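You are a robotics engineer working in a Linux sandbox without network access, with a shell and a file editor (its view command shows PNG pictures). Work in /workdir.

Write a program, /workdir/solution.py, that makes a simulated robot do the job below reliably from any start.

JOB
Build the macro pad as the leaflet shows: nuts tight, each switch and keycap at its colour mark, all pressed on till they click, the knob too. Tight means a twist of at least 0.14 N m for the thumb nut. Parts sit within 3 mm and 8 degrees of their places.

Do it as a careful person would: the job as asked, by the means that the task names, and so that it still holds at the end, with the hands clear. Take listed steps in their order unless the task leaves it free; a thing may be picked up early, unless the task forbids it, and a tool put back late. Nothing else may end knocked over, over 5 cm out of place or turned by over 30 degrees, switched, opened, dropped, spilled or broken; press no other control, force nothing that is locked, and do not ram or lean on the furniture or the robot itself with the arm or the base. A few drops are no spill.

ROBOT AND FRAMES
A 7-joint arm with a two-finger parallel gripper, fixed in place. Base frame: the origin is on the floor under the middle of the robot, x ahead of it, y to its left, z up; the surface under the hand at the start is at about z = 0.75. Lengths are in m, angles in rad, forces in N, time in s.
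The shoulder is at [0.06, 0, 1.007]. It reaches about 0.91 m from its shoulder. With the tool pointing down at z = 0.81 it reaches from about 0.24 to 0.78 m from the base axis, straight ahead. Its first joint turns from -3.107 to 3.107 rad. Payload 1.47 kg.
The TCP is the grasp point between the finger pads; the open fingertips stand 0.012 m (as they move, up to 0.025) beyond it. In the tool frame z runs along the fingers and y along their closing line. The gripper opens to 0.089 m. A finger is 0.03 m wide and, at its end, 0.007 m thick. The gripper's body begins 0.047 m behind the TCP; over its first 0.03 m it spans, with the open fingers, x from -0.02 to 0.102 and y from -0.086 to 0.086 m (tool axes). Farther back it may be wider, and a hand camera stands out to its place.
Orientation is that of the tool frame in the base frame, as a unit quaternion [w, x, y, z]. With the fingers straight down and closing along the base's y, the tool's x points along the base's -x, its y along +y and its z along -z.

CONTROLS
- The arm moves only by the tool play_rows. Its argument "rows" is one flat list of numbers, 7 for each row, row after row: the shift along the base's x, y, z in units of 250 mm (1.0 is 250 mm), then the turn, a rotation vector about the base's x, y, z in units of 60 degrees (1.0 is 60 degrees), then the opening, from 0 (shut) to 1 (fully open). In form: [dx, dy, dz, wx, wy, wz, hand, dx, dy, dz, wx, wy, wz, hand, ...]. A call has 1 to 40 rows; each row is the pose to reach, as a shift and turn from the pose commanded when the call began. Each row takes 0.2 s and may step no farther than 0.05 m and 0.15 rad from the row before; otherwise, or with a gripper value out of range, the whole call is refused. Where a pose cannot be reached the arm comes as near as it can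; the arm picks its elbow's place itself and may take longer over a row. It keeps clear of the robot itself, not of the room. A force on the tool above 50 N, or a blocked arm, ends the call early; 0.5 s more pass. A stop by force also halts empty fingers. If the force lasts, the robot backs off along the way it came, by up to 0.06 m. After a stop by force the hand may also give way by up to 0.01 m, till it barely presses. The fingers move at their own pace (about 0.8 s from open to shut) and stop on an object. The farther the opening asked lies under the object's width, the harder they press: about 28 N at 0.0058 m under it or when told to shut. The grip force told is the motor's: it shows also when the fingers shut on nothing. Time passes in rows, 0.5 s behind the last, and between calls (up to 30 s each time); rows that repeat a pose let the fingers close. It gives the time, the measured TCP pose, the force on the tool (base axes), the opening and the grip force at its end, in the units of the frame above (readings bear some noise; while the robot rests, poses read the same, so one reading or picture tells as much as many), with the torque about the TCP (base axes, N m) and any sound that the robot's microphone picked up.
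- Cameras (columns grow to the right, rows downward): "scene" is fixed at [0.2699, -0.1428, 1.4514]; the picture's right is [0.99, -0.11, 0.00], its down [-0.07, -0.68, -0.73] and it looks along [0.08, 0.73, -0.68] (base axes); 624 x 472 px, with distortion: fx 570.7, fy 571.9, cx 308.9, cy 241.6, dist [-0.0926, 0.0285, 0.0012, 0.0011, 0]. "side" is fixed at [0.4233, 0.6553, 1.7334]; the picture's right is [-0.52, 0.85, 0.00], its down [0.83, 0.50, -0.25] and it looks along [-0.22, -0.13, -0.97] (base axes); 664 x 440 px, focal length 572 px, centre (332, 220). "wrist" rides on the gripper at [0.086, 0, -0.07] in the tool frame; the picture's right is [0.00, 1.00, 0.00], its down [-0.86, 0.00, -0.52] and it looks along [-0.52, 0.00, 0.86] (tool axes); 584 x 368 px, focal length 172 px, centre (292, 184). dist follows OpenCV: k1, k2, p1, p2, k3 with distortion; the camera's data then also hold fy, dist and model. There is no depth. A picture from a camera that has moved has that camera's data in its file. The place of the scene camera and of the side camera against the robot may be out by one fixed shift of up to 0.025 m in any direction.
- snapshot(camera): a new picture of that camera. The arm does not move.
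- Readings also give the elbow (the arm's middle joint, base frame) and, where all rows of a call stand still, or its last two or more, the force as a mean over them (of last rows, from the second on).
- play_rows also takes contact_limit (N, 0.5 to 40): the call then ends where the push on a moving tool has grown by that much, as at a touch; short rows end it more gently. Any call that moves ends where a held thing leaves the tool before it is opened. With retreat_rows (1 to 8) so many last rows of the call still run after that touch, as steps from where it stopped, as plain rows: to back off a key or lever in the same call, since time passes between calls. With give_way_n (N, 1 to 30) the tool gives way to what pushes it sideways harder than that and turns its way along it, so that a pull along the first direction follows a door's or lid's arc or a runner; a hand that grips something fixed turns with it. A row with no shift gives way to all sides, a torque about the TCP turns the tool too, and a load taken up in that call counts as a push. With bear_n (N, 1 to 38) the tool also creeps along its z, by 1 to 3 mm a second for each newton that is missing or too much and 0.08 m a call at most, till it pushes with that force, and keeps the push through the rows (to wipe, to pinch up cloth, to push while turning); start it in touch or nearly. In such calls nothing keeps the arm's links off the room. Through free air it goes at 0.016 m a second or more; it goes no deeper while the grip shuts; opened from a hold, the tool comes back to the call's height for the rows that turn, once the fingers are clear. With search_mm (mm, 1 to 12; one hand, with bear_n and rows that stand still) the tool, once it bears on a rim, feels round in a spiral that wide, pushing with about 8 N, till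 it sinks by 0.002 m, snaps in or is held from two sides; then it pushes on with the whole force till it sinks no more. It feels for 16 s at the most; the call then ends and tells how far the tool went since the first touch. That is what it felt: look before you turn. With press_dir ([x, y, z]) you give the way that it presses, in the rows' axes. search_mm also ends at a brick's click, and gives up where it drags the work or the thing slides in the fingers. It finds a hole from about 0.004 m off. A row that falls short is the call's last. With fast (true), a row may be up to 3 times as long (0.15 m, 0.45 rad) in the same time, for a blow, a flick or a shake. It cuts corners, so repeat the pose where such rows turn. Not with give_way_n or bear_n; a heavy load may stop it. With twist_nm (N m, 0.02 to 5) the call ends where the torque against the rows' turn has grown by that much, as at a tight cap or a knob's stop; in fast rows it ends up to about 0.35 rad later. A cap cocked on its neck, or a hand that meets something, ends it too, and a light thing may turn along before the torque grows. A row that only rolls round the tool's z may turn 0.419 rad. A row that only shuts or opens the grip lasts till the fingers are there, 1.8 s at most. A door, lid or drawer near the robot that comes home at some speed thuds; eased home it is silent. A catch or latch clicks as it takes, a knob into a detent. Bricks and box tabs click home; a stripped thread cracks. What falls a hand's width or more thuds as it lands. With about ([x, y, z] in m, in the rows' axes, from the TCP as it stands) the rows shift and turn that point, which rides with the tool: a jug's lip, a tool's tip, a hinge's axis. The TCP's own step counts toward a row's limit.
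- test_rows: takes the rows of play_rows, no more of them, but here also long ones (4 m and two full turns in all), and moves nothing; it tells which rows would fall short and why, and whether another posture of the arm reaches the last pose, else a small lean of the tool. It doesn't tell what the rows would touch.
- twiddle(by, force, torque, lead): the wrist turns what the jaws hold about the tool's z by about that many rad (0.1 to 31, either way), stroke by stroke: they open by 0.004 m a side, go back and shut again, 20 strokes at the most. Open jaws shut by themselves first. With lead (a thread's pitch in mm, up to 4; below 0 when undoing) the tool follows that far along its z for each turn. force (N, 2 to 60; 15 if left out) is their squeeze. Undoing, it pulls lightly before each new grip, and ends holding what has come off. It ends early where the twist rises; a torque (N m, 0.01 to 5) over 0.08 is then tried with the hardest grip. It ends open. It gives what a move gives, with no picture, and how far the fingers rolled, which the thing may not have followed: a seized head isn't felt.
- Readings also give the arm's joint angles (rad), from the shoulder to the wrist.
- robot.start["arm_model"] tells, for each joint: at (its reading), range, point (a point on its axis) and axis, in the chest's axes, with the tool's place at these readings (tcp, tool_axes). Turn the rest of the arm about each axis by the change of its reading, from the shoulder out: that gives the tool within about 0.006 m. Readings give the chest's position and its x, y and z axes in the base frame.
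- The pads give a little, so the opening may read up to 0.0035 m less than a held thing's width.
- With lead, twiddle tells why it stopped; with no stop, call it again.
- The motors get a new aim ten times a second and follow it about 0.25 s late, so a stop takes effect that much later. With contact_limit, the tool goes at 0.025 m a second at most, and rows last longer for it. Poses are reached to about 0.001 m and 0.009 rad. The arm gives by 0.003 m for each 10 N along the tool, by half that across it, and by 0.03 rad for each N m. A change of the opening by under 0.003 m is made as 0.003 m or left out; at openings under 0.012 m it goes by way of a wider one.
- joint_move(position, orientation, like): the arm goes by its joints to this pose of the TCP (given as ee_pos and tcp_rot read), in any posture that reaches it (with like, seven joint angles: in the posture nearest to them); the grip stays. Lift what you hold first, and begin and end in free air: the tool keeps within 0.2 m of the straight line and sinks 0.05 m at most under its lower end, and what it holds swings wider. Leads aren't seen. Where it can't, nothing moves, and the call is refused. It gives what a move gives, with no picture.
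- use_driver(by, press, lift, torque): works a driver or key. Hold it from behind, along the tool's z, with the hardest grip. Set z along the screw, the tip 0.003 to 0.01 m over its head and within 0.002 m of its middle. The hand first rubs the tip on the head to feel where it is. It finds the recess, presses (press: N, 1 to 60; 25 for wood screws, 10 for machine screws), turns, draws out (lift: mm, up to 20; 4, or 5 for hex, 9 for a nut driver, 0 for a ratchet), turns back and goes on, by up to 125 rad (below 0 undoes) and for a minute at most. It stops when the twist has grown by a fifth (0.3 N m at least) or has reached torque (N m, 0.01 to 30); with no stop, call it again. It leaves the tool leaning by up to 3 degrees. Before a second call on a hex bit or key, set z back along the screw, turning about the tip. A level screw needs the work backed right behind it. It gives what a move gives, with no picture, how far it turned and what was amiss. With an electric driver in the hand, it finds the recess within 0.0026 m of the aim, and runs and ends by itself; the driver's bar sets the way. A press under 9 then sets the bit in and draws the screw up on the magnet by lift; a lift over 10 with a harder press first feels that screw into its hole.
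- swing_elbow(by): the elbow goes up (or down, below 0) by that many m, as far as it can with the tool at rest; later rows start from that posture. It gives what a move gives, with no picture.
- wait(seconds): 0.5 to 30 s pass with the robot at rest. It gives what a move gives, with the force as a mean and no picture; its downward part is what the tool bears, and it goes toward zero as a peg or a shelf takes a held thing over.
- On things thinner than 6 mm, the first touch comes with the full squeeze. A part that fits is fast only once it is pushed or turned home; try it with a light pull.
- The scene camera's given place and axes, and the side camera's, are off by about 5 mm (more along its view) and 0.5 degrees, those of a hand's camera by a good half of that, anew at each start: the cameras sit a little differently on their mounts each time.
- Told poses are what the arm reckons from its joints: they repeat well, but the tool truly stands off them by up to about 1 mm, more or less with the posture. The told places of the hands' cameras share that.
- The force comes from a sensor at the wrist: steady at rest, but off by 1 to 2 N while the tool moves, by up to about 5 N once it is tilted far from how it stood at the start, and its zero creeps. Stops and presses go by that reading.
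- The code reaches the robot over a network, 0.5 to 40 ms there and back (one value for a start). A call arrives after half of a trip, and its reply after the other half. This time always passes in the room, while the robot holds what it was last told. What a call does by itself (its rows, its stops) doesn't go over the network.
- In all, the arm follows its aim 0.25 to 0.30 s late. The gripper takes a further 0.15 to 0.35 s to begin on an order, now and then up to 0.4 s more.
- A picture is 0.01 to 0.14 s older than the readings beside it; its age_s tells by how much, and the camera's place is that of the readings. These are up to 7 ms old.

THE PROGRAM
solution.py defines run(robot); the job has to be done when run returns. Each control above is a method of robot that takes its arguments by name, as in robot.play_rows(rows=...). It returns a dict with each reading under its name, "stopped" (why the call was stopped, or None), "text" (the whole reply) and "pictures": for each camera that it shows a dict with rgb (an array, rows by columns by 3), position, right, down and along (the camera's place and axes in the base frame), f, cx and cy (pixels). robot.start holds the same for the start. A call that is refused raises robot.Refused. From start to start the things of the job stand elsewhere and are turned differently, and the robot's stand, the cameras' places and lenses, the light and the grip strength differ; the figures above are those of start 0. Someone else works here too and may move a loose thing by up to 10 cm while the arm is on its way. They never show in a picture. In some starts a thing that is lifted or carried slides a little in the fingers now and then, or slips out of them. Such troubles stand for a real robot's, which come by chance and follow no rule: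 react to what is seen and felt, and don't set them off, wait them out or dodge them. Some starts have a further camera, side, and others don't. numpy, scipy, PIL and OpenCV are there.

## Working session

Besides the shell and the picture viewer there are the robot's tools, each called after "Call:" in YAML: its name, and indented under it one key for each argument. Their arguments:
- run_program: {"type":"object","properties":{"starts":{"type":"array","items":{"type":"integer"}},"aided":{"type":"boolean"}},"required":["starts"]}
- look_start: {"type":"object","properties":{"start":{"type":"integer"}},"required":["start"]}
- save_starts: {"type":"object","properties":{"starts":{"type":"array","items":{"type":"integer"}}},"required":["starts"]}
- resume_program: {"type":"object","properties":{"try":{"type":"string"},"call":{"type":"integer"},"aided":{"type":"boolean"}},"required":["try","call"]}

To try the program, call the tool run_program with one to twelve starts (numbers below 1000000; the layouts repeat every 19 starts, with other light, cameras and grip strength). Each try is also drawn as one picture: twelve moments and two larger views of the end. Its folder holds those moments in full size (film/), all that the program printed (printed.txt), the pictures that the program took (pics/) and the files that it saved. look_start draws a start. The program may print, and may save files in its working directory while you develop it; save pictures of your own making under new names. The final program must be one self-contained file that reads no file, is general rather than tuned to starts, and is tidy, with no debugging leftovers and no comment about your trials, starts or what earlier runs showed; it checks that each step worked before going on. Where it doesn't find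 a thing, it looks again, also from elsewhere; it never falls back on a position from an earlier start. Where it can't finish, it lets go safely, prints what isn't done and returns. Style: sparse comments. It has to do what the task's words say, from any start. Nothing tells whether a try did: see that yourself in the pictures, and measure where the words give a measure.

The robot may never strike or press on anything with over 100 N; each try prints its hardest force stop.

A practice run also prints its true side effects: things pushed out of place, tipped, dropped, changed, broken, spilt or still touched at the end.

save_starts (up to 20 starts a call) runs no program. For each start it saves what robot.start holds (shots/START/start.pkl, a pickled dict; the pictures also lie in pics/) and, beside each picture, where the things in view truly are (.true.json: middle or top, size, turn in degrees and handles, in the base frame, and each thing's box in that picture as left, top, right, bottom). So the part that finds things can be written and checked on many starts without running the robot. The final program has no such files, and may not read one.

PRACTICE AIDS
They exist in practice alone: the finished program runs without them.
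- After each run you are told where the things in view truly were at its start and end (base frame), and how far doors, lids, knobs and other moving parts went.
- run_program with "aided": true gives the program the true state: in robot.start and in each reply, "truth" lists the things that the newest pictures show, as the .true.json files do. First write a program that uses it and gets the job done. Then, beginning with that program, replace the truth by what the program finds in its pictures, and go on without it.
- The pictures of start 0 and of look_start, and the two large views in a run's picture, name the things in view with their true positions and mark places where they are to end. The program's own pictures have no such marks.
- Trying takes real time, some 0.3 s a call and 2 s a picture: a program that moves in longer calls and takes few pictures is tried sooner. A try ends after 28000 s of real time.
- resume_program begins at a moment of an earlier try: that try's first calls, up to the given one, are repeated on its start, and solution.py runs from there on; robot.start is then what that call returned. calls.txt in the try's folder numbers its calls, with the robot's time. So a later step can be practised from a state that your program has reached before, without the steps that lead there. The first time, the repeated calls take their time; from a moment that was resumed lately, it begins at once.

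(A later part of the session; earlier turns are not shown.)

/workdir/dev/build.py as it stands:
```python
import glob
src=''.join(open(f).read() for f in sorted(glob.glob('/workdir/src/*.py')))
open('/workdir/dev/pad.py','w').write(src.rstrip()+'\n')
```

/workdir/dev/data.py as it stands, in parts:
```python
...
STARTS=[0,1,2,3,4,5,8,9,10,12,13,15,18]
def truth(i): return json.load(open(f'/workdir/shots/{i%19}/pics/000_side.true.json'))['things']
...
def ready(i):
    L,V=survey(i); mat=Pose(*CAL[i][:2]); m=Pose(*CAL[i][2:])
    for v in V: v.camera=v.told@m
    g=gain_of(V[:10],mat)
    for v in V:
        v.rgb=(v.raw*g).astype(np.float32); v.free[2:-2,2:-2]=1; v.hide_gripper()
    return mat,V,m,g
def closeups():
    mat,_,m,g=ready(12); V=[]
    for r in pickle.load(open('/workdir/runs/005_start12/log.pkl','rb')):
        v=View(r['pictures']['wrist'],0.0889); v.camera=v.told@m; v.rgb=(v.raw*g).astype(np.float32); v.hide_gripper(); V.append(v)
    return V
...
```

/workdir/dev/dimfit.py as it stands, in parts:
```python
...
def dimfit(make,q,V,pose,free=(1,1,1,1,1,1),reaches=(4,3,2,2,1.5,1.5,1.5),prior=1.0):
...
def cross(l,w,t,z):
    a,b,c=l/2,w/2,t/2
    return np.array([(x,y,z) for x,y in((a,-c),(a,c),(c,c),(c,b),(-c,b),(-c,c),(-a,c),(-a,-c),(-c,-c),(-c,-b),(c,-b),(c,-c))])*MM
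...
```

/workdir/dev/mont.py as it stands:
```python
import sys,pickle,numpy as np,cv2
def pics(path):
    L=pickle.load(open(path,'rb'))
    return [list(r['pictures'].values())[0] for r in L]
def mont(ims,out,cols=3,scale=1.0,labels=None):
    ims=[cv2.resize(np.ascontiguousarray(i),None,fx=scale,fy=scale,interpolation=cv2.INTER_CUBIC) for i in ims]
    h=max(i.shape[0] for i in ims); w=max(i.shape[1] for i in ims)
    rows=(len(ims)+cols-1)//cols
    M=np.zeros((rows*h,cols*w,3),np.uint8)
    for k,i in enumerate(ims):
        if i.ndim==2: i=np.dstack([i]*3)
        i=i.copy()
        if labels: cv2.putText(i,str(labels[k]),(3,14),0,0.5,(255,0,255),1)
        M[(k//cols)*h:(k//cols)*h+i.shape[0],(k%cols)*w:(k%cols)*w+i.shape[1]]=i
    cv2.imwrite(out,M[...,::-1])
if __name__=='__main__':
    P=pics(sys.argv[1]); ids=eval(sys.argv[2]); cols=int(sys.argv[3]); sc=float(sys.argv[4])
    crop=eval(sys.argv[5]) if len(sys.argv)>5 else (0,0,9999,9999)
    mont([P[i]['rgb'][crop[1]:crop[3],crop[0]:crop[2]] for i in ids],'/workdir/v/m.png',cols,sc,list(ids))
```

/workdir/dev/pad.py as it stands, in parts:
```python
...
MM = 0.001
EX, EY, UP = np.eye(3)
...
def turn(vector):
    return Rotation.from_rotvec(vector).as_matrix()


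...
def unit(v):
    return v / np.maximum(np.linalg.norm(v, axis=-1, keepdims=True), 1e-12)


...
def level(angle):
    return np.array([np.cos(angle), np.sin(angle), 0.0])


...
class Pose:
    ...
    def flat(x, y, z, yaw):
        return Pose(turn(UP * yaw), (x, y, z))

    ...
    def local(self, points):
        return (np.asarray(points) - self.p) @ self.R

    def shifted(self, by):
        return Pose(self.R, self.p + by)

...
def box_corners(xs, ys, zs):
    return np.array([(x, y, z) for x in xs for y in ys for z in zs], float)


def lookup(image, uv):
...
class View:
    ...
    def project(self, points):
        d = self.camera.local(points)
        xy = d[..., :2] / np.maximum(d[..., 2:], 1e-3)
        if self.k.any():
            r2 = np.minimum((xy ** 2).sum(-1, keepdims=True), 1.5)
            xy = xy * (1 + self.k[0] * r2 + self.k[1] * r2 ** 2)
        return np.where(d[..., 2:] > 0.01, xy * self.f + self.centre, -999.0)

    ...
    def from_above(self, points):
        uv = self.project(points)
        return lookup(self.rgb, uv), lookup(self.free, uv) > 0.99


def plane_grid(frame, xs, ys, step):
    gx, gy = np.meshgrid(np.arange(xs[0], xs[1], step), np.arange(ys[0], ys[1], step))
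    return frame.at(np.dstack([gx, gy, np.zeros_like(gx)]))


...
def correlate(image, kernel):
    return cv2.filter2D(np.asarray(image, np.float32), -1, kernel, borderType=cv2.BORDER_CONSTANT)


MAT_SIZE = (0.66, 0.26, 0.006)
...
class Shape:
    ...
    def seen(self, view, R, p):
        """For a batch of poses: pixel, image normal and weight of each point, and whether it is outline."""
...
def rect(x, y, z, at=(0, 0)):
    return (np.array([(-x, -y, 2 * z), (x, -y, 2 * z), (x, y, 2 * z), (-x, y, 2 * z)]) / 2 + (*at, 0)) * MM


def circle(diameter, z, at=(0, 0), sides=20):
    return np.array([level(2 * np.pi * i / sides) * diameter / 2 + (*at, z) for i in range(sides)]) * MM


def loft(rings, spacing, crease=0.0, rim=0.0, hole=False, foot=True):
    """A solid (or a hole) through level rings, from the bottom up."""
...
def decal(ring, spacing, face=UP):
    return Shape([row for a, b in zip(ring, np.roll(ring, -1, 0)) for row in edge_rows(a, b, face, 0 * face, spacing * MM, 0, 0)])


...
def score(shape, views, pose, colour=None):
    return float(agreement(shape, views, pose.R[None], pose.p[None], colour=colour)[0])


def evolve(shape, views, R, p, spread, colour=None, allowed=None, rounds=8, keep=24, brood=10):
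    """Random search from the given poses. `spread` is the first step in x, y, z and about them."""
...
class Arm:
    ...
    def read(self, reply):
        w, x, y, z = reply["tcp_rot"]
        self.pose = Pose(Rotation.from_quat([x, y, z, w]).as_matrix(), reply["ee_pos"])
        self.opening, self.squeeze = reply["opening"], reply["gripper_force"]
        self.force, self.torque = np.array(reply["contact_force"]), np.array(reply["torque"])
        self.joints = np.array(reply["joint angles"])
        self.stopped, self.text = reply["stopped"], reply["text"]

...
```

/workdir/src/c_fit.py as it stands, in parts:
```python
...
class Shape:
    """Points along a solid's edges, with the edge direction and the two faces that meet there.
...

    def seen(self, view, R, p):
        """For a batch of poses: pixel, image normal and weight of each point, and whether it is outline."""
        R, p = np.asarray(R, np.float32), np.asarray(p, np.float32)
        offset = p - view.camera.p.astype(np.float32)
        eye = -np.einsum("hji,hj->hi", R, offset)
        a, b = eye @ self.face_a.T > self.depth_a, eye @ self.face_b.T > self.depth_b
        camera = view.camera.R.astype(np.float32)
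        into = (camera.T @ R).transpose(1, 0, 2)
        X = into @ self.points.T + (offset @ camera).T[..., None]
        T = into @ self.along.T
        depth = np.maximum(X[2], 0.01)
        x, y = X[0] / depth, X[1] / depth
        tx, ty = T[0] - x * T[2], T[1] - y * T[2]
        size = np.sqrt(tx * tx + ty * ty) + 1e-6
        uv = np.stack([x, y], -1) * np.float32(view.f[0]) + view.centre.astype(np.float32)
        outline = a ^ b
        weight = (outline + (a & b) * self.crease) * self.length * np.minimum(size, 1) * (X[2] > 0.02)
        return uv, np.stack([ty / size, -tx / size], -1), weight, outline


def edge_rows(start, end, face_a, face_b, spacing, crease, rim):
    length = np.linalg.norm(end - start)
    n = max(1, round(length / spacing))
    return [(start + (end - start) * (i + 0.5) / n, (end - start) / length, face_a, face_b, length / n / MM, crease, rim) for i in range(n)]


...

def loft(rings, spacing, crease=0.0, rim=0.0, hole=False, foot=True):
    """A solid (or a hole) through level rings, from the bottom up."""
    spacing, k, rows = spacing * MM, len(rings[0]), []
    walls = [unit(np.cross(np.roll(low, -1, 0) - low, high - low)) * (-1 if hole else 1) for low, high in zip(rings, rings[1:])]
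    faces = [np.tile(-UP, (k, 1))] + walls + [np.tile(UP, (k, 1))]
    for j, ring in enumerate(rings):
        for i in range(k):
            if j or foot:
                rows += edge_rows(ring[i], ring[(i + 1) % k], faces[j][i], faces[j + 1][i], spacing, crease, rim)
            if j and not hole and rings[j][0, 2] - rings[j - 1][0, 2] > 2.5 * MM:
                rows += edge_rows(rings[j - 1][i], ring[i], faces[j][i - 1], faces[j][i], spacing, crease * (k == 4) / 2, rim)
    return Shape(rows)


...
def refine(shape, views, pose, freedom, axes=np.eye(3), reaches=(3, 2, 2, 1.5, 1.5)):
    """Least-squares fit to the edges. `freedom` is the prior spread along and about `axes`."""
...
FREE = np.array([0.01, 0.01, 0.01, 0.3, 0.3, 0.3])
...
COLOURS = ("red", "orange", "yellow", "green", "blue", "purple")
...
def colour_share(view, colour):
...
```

View /workdir/v/m.png

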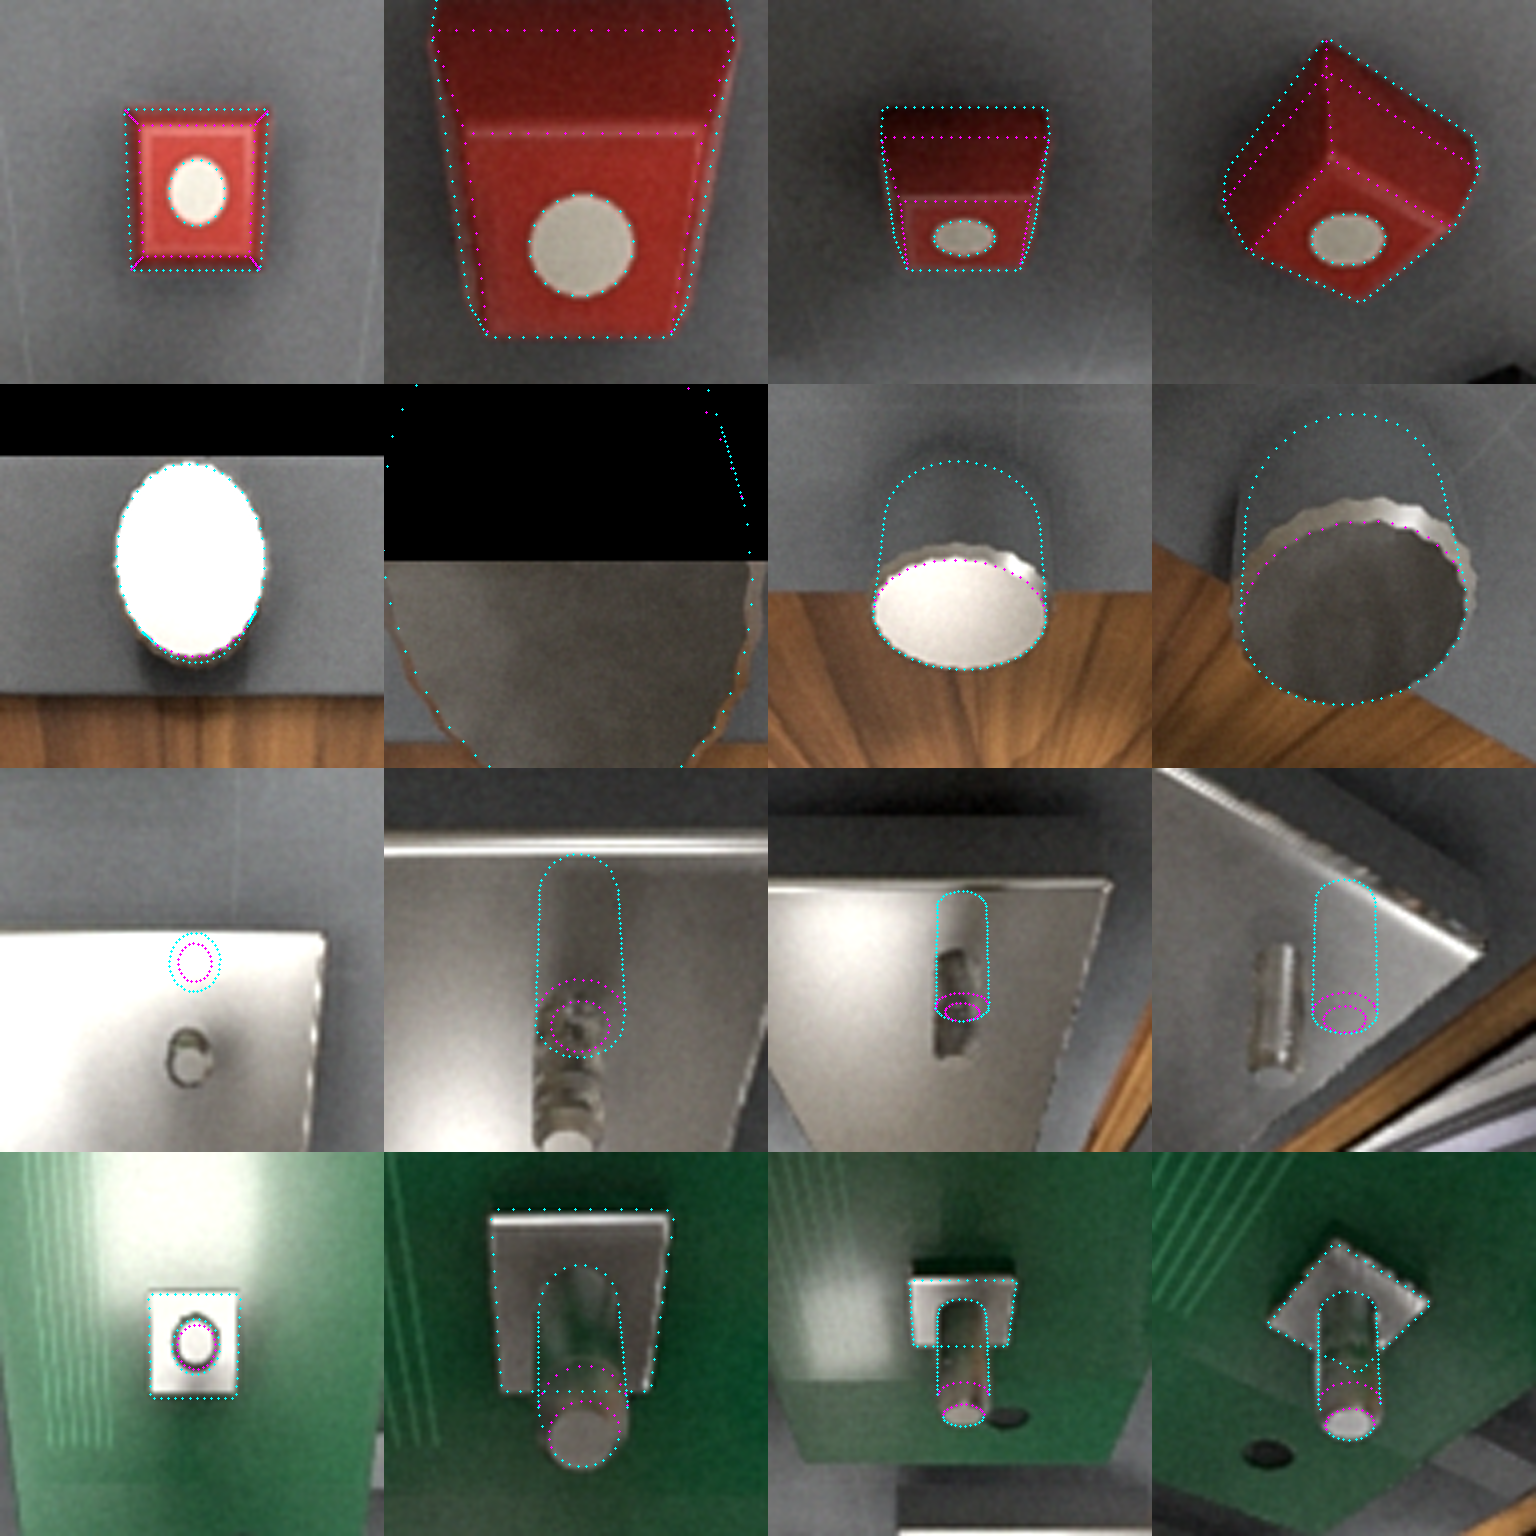

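```bash
cd /workdir/dev; cat > t5.py <<'E'
from dimfit import *
mat,V,m,g=ready(12); C=closeups(); ims=[]
def full(v,shapes,S=2):
    im=cv2.resize(np.clip(v.rgb*1.2,0,255).astype(np.uint8),None,fx=S,fy=S,interpolation=cv2.INTER_CUBIC)
    for sh,pose in shapes:
        uv,n,w,o=(a[0] for a in sh.seen(v,pose.R[None],pose.p[None]))
        for p,k in zip(uv[w>0],o[w>0]): cv2.circle(im,tuple(int(t) for t in ((p+0.5)*S).round()),0,(0,255,255) if k else (255,0,255),-1)
    return im
S=[]
def run(name,make,q,p,yaw,vs,free=(1,1,1,1,1,1)):
    pose=Pose.flat(*p,np.radians(yaw))
    pose=evolve(make(*q),vs,pose.R[None],pose.p[None],np.array([.002,.002,.001,0,0,.01]),rounds=8,brood=20)[0]
    q,pose=dimfit(make,q,vs,pose,free); print(name,q,pose.p*1000,np.degrees([pose.yaw,pose.tilt]),score(make(*q),vs,pose)); S.append((make(*q),pose)); return pose
def holes(x,y,d,t): return decal(circle(d,t,(x,y),12),1)+decal(circle(d,t,(-x,y),12),1)
def slab(l,w,t): return loft([rect(l,w,0),rect(l,w,t)],2,0.5,1)
vs=[V[k] for k in(2,3,4,5,6,7)]
run('board',lambda l,w,t,x,y,d,ex:slab(l,w,t)+holes(x,y,d,t)+decal(rect(12,12,t+3.2,(ex,0)),1),(232,54,1.6,101.5,8,7.4,72),(0.269,0.615,0.764),-45,vs+C[24:28])
run('spacer',lambda l,w,t,x,y,d,a,b:slab(l,w,t)+holes(x,y,d,t)+decal(rect(a,b,t),2),(232,54,4,101.5,8,7.4,172,23.4),(0.15,0.52,0.764),142,vs)
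def plate(l,w,t,x,y,d,k,x0,pitch,ex,ed,ml,mw,my):
    s=slab(l,w,t)+holes(x,y,d,t)+decal(circle(ed,t,(ex,0),12),1)
    for i in range(6): s=s+decal(rect(k,k,t,(x0+i*pitch,0)),1.5)+decal(rect(ml,mw,t,(x0+i*pitch,my)),1.5)
    return s
run('plate',plate,(232,54,1.5,101.5,8,7.4,14.6,-72.5,22.5,72,8.4,16.5,7,-17.5),(0.215,0.569,0.764),-45,vs)
def base(l,w,t,x,y,d,h):
    s=loft([rect(l,w,0),rect(l,w,t)],2,1,1)
    for a in(-x,x): s=s+loft([circle(d,t,(a,y),12),circle(d,t+h-1,(a,y),12),circle(d-2,t+h,(a,y),12)],0.6,0.3,1)
    return s
b=mat.at([0.06,0.088,0]); print(b)
run('base',base,(232,54,10,101.5,8,6,17),(0.459,0.449,0.756),-45,[V[k] for k in(0,1,2,7,8,9,12,13,14)]+C[16:24])
mont([full(v,S)[:520,300:1000] for v in (V[3],V[5],V[14],C[18])],'/workdir/v/m.png',2)
E
python3 t5.py
```

```text
board [231.72   53.727   0.001 100.898   7.99    6.791  72.087] [268.795 615.494 764.068] [-44.839   0.445] 0.7627366491902898
spacer [232.787  54.546   0.233 101.142   8.114   6.08  171.581  23.329] [150.163 520.487 766.034] [142.13    0.066] 0.8833153572282677
plate [231.426  54.121   0.499 101.      7.983   6.526  15.013 -72.383  22.561  71.926   7.656  16.011   7.1   -18.058] [215.405 569.897 764.044] [-44.871   0.232] 0.5810132162758368
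[0.461 0.448 0.756]
base [230.683  52.834  11.21  100.925   7.204   4.494  16.958] [459.53  446.82  756.993] [-44.876   0.524] 0.5787556797996185
```

View /workdir/v/m.png

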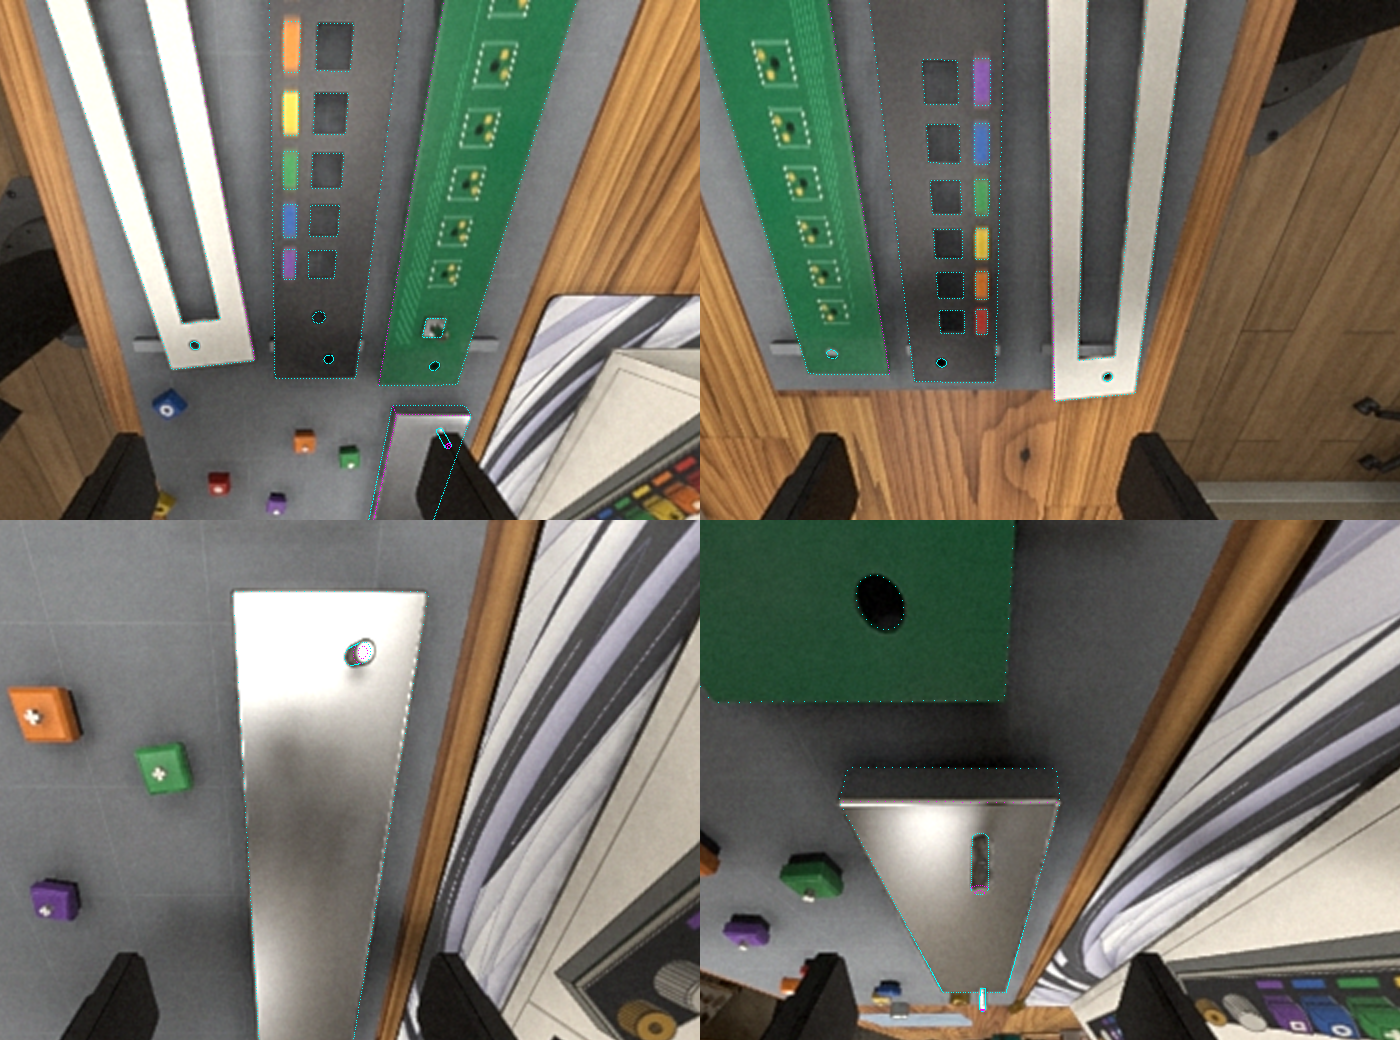

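```bash
cd /workdir/dev; cat > t6.py <<'E'
from data import *
for i in range(19):
    T=truth(i); s=''
    for t in T:
        if t['tilt']>2 or (t['size'][0]>0.1): s+=f" {t['name'].replace(' keycap','K').replace(' key switch','S')[:8]}:{t['tilt']}"
    print(i,s)
ims=[]
for i,k in((12,12),(0,12),(9,13),(8,12),(10,13),(13,12)):
    mat,V,m,g=ready(i)
    for t in truth(i):
        if 'keycap' in t['name'] and t['tilt']<2 and i in(12,0,9):
            c=np.array(t['centre']); v=max(V,key=lambda v:-np.linalg.norm(v.camera.p-c)+lookup(v.free,v.project(c[None]))[0])
            pose=Pose.flat(c[0],c[1],0.7665,np.radians(t['yaw']))
            ims.append(cv2.resize(np.clip(v.from_above(plane_grid(pose,(-.012,.012),(-.012,.012),0.0001))[0]*1.2,0,255).astype(np.uint8),None,fx=.8,fy=.8))
mont(ims,'/workdir/v/m.png',7)
E
python3 t6.py
```

```text
0  circuit :2 spacer f:12 switch p:0 thumb nu:6 yellowK:25 greenK:17
1  circuit :4 spacer f:0 switch p:4
2  circuit :6 spacer f:12 switch p:0 thumb nu:26 orangeK:29 blueK:17
3  circuit :0 spacer f:0 switch p:0 yellowK:33 blueK:16
4  circuit :0 spacer f:8 switch p:0 thumb nu:7 yellowK:22
5  circuit :1 spacer f:0 switch p:0 redK:23 orangeK:22 blueK:29
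6  circuit :2 spacer f:0 switch p:0 greenK:15
7  circuit :2 spacer f:0 switch p:0
8  circuit :12 spacer f:0 switch p:0 yellowK:21
9  circuit :1 spacer f:21 switch p:0 thumb nu:20 yellowK:22 blueK:20
10  circuit :6 spacer f:3 switch p:0 orangeK:18
11  circuit :0 spacer f:0 switch p:0 yellowK:19
12  circuit :0 spacer f:0 switch p:0 thumb nu:28
13  circuit :0 spacer f:0 switch p:0 thumb nu:34
14  circuit :3 spacer f:0 switch p:0
15  circuit :0 spacer f:0 switch p:0
16  circuit :14 spacer f:0 switch p:0 thumb nu:7
17  circuit :4 spacer f:0 switch p:0 yellowK:29
18  circuit :3 spacer f:0 switch p:0 thumb nu:8
```

View /workdir/v/m.png

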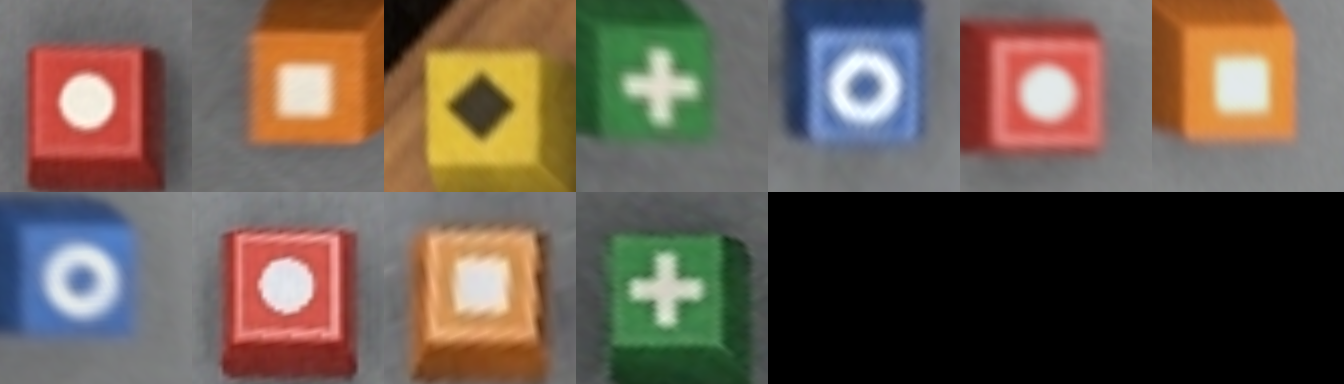

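```bash
cd /workdir; python3 - <<'E'
s=open('src/c_fit.py').read()
s=s.replace('''    def seen(self, view, R, p):''','''    def lowered(self, by):
        return Shape([(row[0] - by * UP, *row[1:]) for row in self.rows])

    def seen(self, view, R, p):''')
s=s.replace('''def loft(''','''def cross(length, width, z):
    arm = np.array([(length, -width, 2 * z), (length, width, 2 * z), (width, width, 2 * z)]) / 2 * MM
    return np.concatenate([arm @ turn(UP * np.pi / 2 * i).T for i in range(4)])


def loft(''')
open('src/c_fit.py','w').write(s)
E
cat > src/e_parts.py <<'E'


# ---------------------------------------------------------------- the parts (drawn in mm)

LENGTH, WIDTH = 232 * MM, 54 * MM
HOLES = np.array([(-101, 8, 0), (101, 8, 0)]) * MM
KEYS = [-72.5 + 22.5 * i for i in range(6)]
SHAFT, SHAFT_TOP, MARKS = 72, 18.6, -18
BASE_HEIGHT, STUD_HEIGHT = 12 * MM, 17 * MM


class Kind:
    """A small part. Its frame lies at its middle; `width` is what the fingers close on."""

    def __init__(self, name, colour, shape, height, width, square):
        self.name, self.colour, self.square = name, colour, square
        self.height, self.width = height * MM, width * MM
        self.shape = shape.lowered(self.height / 2)
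        self.hull = self.shape.points[::3].astype(float)


def keycap(colour):
    top = 10.9
    legends = {"red": [circle(6.8, top, sides=12)], "orange": [rect(6.6, 6.6, top)], "yellow": [circle(8.6, top, sides=4)],
               "green": [cross(9.6, 2.4, top)], "blue": [circle(9, top, sides=12), circle(4, top, sides=8)],
               "purple": [rect(8.6, 8.6, top), rect(4.4, 4.4, top)]}
    shape = loft([rect(17.5, 17.5, 0), rect(17.5, 17.5, 4.3), rect(13.4, 13.4, top)], 2.5, 0.3, 1)
    return Kind(colour + " keycap", colour, sum((decal(ring, 2) for ring in legends[colour]), shape), top, 17.6, True)


def switch(colour):
    foot = rect(13.6, 13.6, 0)
    body = [row for a, b in zip(foot, np.roll(foot, -1, 0)) for row in edge_rows(a, b, unit(unit(a + b) - 0.3 * UP), 0 * UP, 2.5 * MM, 0, 0)]
    housing = loft([rect(15.5, 15.5, 4.8), rect(15.5, 15.5, 9.7), rect(12.6, 12.6, 11.6)], 2.5, 0.3, 1)
    return Kind(colour + " switch", colour, housing + Shape(body) + decal(cross(4.1, 1.3, 15.4), 2), 15.4, 15.6, True)


KEYCAPS, SWITCHES = {c: keycap(c) for c in COLOURS}, {c: switch(c) for c in COLOURS}
NUT = Kind("thumb nut", "brass", loft([circle(21.5, 0), circle(21.5, 10.6)], 3, 0.7, 1) + decal(circle(6.3, 10.6, sides=12), 2), 10.6, 21.8, False)
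KNOB = Kind("knob", None, loft([circle(22, 0), circle(22, 15), circle(20.3, 16)], 3, 0.7, 0), 16, 22, False)


class Layer:
    """A flat part. Its frame lies at the middle of its underside, with the stud holes toward +y."""

    def __init__(self, name, thickness, rings):
        self.name, self.thickness = name, thickness * MM
        self.details = Shape([row for hole in HOLES for row in decal(circle(6.7, thickness, hole[:2] / MM, 12), 2).rows])
        self.details = sum((decal(ring, 4) for ring in rings), self.details)
        self.shape = self.details + decal(rect(LENGTH / MM, WIDTH / MM, thickness / 2), 5)


BOARD = Layer("circuit board", 1.6, [rect(11.9, 11.9, 4.7, (SHAFT, 0))] + [rect(14, 14, 1.6, (x, 0)) for x in KEYS][:0])
SPACER = Layer("spacer", 3.5, [rect(171.6, 23.3, 1.75)])
PLATE = Layer("switch plate", 1.5, [circle(7.7, 1.5, (SHAFT, 0), 12)] + [rect(14.8, 14.8, 1.5, (x, 0)) for x in KEYS]
              + [rect(16, 7, 1.5, (x, MARKS)) for x in KEYS])
LAYERS = (BOARD, SPACER, PLATE)
BASE_BLOCK = loft([rect(231, 53.2, 0), rect(231, 53.2, 11.5)], 5, 1)
STUDS = Shape([row for x, y, _ in HOLES / MM
               for row in loft([circle(5, 12, (x, y), 12), circle(5, 28, (x, y), 12), circle(3.4, 29, (x, y), 12)], 1.5, 0.3).rows])
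MAT_OUTLINE = decal(rect(MAT_SIZE[0] / MM, MAT_SIZE[1] / MM, 0), 8)


# ---------------------------------------------------------------- finding them

def nearest_views(views, point, count):
    def merit(view):
        return float(lookup(view.free, view.project(point + 0.012 * np.r_[np.eye(3)[:2], -np.eye(3)[:2]])).mean()) / np.linalg.norm(view.camera.p - point)
    return [view for view in sorted(views, key=merit, reverse=True)[:count] if merit(view) > 0]


def overhead(views, grid, paint):
    """The weighted mean over the pictures of paint(view), seen from straight above."""
    total, weights = 0, 0
    for view in views:
        uv = view.project(grid)
        weight = (lookup(view.free, uv) > 0.99) / ((grid - view.camera.p) ** 2).sum(2) ** 2
        total, weights = total + lookup(paint(view), uv) * weight, weights + weight
    return (total / np.maximum(weights, 1e-6)).astype(np.float32), weights > 0


def peaks(image, radius, count, floor):
    image, found = image.copy(), []
    while len(found) < count and image.max() > floor:
        row, column = np.unravel_index(image.argmax(), image.shape)
        found.append((row, column))
        cv2.circle(image, (int(column), int(row)), radius, -1e9, -1)
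    return found


DESK = (-0.48, 0.48), (-0.18, 0.22)


def colour_spots(views, mat, colour, count):
    step = 2 * MM
    grid = plane_grid(mat.shifted(6 * MM * UP), *DESK, step)
    share, _ = overhead(views, grid, lambda view: colour_share(view, colour))
    core, wide = cv2.GaussianBlur(share, (0, 0), 2.2), cv2.GaussianBlur(share, (0, 0), 8)
    return [grid[spot] for spot in peaks(core - 1.4 * wide, 8, count, 0.07)]


def round_spots(views, mat, radius, heights, count):
    """Where the pictures agree on a level circle of that radius."""
    step, best, places = MM, 0, 0
    gx, gy = np.meshgrid(*[np.arange(-16, 17)] * 2)
    ring, angle = np.exp(-0.5 * (np.hypot(gx, gy) - radius / step) ** 2), 2 * np.arctan2(gy, gx)
    for height in heights:
        grid = plane_grid(mat.shifted(height * UP), *DESK, step)
        total, weights = 0, 1e-6
        for view in views:
            rgb, seen = view.from_above(grid)
            grey = cv2.GaussianBlur(np.log(rgb.mean(2) + 30), (0, 0), 0.8)
            dx, dy = (cv2.Sobel(grey, -1, *order, ksize=1, scale=0.5) for order in ((1, 0), (0, 1)))
            norm = dx * dx + dy * dy + 0.015 ** 2
            weight = cv2.erode(seen.astype(np.float32), np.ones((9, 9))) / ((grid - view.camera.p) ** 2).sum(2) ** 2
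            total, weights = total + np.array([dx * dx - dy * dy, 2 * dx * dy]) / norm * weight, weights + weight
        found = sum(correlate(part / weights, (ring * wave(angle) / ring.sum()).astype(np.float32)) for part, wave in zip(total, (np.cos, np.sin)))
        places, best = np.where((found > best)[..., None], grid, places), np.maximum(found, best)
    return [places[spot] for spot in peaks(best, 14, count, 0.08)]


def ground(mat, points):
    """The height of the mat, or of the desk beside it."""
    off = (abs(mat.local(points)[..., :2]) > np.array(MAT_SIZE[:2]) / 2).any(-1)
    return mat.p[2] - MAT_SIZE[2] * off


def fit_part(kind, views, near, mat, span=4 * MM):
    """The best pose of a loose part near a point, and its score. It may stand, lean, or lie on its side or top."""
    spins = np.radians(np.arange(0, 90, 15)) if kind.square else [0.0]

    def floating(R, p):
        points = np.einsum("hij,nj->hni", R, kind.hull) + p[:, None]
        gap = (points[..., 2] - ground(mat, points)).min(1)
        return np.minimum(0.3, 30 * np.maximum(0, -gap - 2.5 * MM)) + np.minimum(0.1, 10 * np.maximum(0, gap - 3 * MM))

    def leaning(tilts, count, spins):
        return [turn(level(2 * np.pi * i / count) * tilt) @ turn(UP * (spin + 2 * np.pi * i / count)) for tilt in tilts for i in range(count) for spin in spins]

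    families = [(leaning([0], 1, spins), 0.0, 0.0), (leaning([0.4], 6, spins[::2]), 0.25, 0.03), (leaning([1.0, 1.45], 12, [0.0]), 0.25, 0.06)]
    if kind.colour in COLOURS:
        families.append((leaning([np.pi], 1, spins), 0.1, 0.1))
    shifts = box_corners(*[(-span, 0, span)] * 2, (0,))
    results = []
    for turns, give, doubt in families:
        R = np.repeat(turns, len(shifts), 0)
        p = np.tile(shifts, (len(turns), 1)) + near
        points = np.einsum("hij,nj->hni", R, kind.hull) + p[:, None]
        p[:, 2] -= (points[..., 2] - ground(mat, points)).min(1)
        spread = np.array([2.5 * MM, 2.5 * MM, 2 * MM, give, give, 0.2 * kind.square])
        pose = evolve(kind.shape, views, R, p, spread, kind.colour, floating, keep=12)[0]
        pose = refine(kind.shape, views, pose, FREE * (1, 1, 1, give > 0, give > 0, kind.square), reaches=(2, 1.5))
        results.append((score(kind.shape, views, pose, kind.colour) - doubt - floating(pose.R[None], pose.p[None])[0], pose))
    return max(results, key=lambda result: result[0])


def fit_mat(views, rough):
    shifts = box_corners(*[np.arange(-21, 22, 3) * MM] * 2, (0,))
    R = np.array([turn(UP * yaw) @ rough.R for yaw in np.radians(np.arange(-3, 3.1, 1))])
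    pose = evolve(MAT_OUTLINE, views, np.repeat(R, len(shifts), 0), np.tile(shifts, (len(R), 1)) + rough.p, np.array([3, 3, 2, 0, 0, 10]) * MM)[0]
    return refine(MAT_OUTLINE, views, pose, FREE * (1, 1, 1, 0, 0, 1))
E
python3 dev/build.py; cd dev; cat > t_small.py <<'E'
from data import *
ims=[];lab=[]
for i in [int(a) for a in sys.argv[1:]] or STARTS:
    mat,V,m,g=ready(i); V=V[:10]; t=time.time(); mat=fit_mat(V,mat); T=truth(i)
    print('START',i,mat.p*1000,np.degrees(mat.yaw).round(2),round(score(MAT_OUTLINE,V,mat),2),round(time.time()-t,1))
    for c in COLOURS+('brass',None):
        t=time.time(); s=''
        for p in (colour_spots(V,mat,c,4) if c else round_spots(V,mat,0.0105,(0.016,0.011),5)):
            vs=nearest_views(V,p,4); res=[(*fit_part(k,vs,p,mat),k) for k in([KEYCAPS[c],SWITCHES[c]] if c in COLOURS else [NUT] if c else [KNOB])]
            sc,pose,k=max(res,key=lambda r:r[0]); d,tt=min((np.linalg.norm(pose.p-t['centre']),j) for j,t in enumerate(T)); tt=T[tt]
            s+=f" | {k.name.split()[-1][:3]} "+'/'.join(f'{r[0]:.2f}' for r in res)+f" t{np.degrees(pose.tilt):.0f}"
            if d<0.012: s+=f" [{tt['name'].replace(' key ',' ').split()[0][:3]}{tt['name'].split()[-1][:2]} {tt['tilt']} {((pose.p-tt['centre'])*1000).round(0).astype(int)}]".replace('  ',' ')
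            else: s+=f" @{(mat.local(pose.p)*1000).round().astype(int)}".replace('  ',' ')
        print(f'{str(c)[:3]}',s,round(time.time()-t,1))
E
python3 t_small.py 12 0
```

```text
START 12 [357.409 428.738 753.956] -44.87 0.78 0.8
red  | swi 0.65/0.75 t0 [redsw 0 [1 1 0]] | swi 0.34/0.50 t87 @[-270 -19  9] | key 0.81/0.62 t0 [redke 0 [ 0 1 -1]] 1.0
ora  | swi 0.54/0.70 t0 [orasw 0 [ 0 1 -1]] | key 0.71/0.68 t0 [orake 0 [0 1 0]] | swi 0.30/0.48 t87 @[-251 -19  8] | swi 0.30/0.42 t69 @[-450 136  1] 1.1
yel  | key 0.76/0.61 t0 [yelke 0 [ 0 1 -1]] | swi 0.62/0.76 t0 [yelsw 0 [0 2 0]] | swi 0.39/0.56 t90 @[-228 -18  8] | key 0.39/0.30 t0 [thunu 0 [1 2 1]] 1.3
gre  | swi 0.58/0.73 t0 [gresw 0 [ 0 0 -1]] | key 0.68/0.60 t0 [greke 0 [0 1 0]] | swi 0.34/0.54 t90 @[-205 -19  10] | swi 0.31/0.34 t0 @[-87 53  9] 1.3
blu  | swi 0.60/0.73 t0 [blusw 0 [1 1 0]] | key 0.73/0.51 t0 [bluke 0 [ 0 1 -1]] | swi 0.36/0.52 t90 @[-181 -19  5] | key 0.73/0.51 t0 [bluke 0 [ 0 1 -1]] 1.4
pur  | swi 0.52/0.54 t38 @[ 96 -132  8] | swi 0.55/0.68 t0 [pursw 0 [ 0 1 -1]] | swi 0.35/0.47 t88 @[-160 -19  4] 1.1
bra  | nut 0.47 t29 [thunu 28 [ 0 2 -1]] | nut 0.83 t0 [thunu 0 [1 2 0]] | nut 0.29 t69 [yelsw 0 [-2 4 1]] | nut 0.57 t0 [yelke 0 [ 0 1 -1]] 0.7
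Non  | kno 0.61 t0 @[314 -7 10] | kno 0.63 t0 [thunu 0 [ 1 2 -3]] | kno 0.34 t0 [greke 0 [1 1 1]] | kno 0.36 t0 [orake 0 [ 2 1 -3]] | kno 0.25 t0 [bluke 0 [-2 3 -3]] 1.3
START 0 [250.439 534.809 753.016] -44.95 0.78 0.7
red  | swi 0.63/0.75 t0 [redsw 0 [ 0 1 -2]] | swi 0.34/0.52 t83 @[-271 -18  11] | key 0.79/0.61 t0 [redke 0 [ 0 0 -1]] | key 0.79/0.61 t0 [redke 0 [ 0 0 -1]] 1.4
ora  | swi 0.41/0.55 t0 [orasw 0 [ 0 0 -1]] | swi 0.24/0.40 t90 @[-249 -19  11] | key 0.60/0.58 t0 [orake 0 [ 0 1 -1]] | swi 0.25/0.28 t53 @[-388 138  1] 1.4
yel  | key 0.67/0.53 t0 [yelke 25 [0 0 0]] | swi 0.63/0.74 t0 [yelsw 0 [ 0 0 -1]] | swi 0.29/0.30 t0 [thunu 6 [-5 -2 3]] | swi 0.32/0.49 t83 @[-227 -18  8] 1.3
gre  | swi 0.53/0.70 t0 [gresw 0 [ 0 0 -2]] | swi 0.45/0.49 t0 [greke 17 [ 1 1 -3]] | swi 0.33/0.50 t93 @[-205 -18  9] | swi 0.31/0.33 t86 @[-400  47  3] 1.3
blu  | swi 0.54/0.65 t0 [blusw 0 [ 0 0 -2]] | swi 0.29/0.54 t88 @[-181 -18  6] | key 0.63/0.54 t0 [bluke 0 [ 0 1 -1]] | swi 0.17/0.21 t50 @[ 447 -104  2] 1.3
pur  | swi 0.56/0.69 t0 [pursw 0 [-1 1 -2]] | swi 0.34/0.48 t89 @[-158 -18  5] | key 0.64/0.49 t0 @[125 -75  7] | key 0.64/0.50 t0 @[125 -75  7] 1.3
bra  | nut 0.75 t0 [thunu 0 [-1 1 -2]] | nut 0.54 t11 [thunu 6 [ 0 0 -2]] | nut 0.49 t0 [yelke 25 [ 1 -1 -1]] | nut 0.29 t0 [yelsw 0 [ 2 3 -8]] 0.6
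Non  | kno 0.44 t14 @[339 -40  6] | kno 0.40 t70 [thunu 6 [-1 0 -2]] | kno 0.33 t0 @[128 -75  6] | kno 0.43 t0 [orake 0 [ 0 3 -3]] | kno 0.62 t0 [thunu 0 [ 0 1 -5]] 1.4
```

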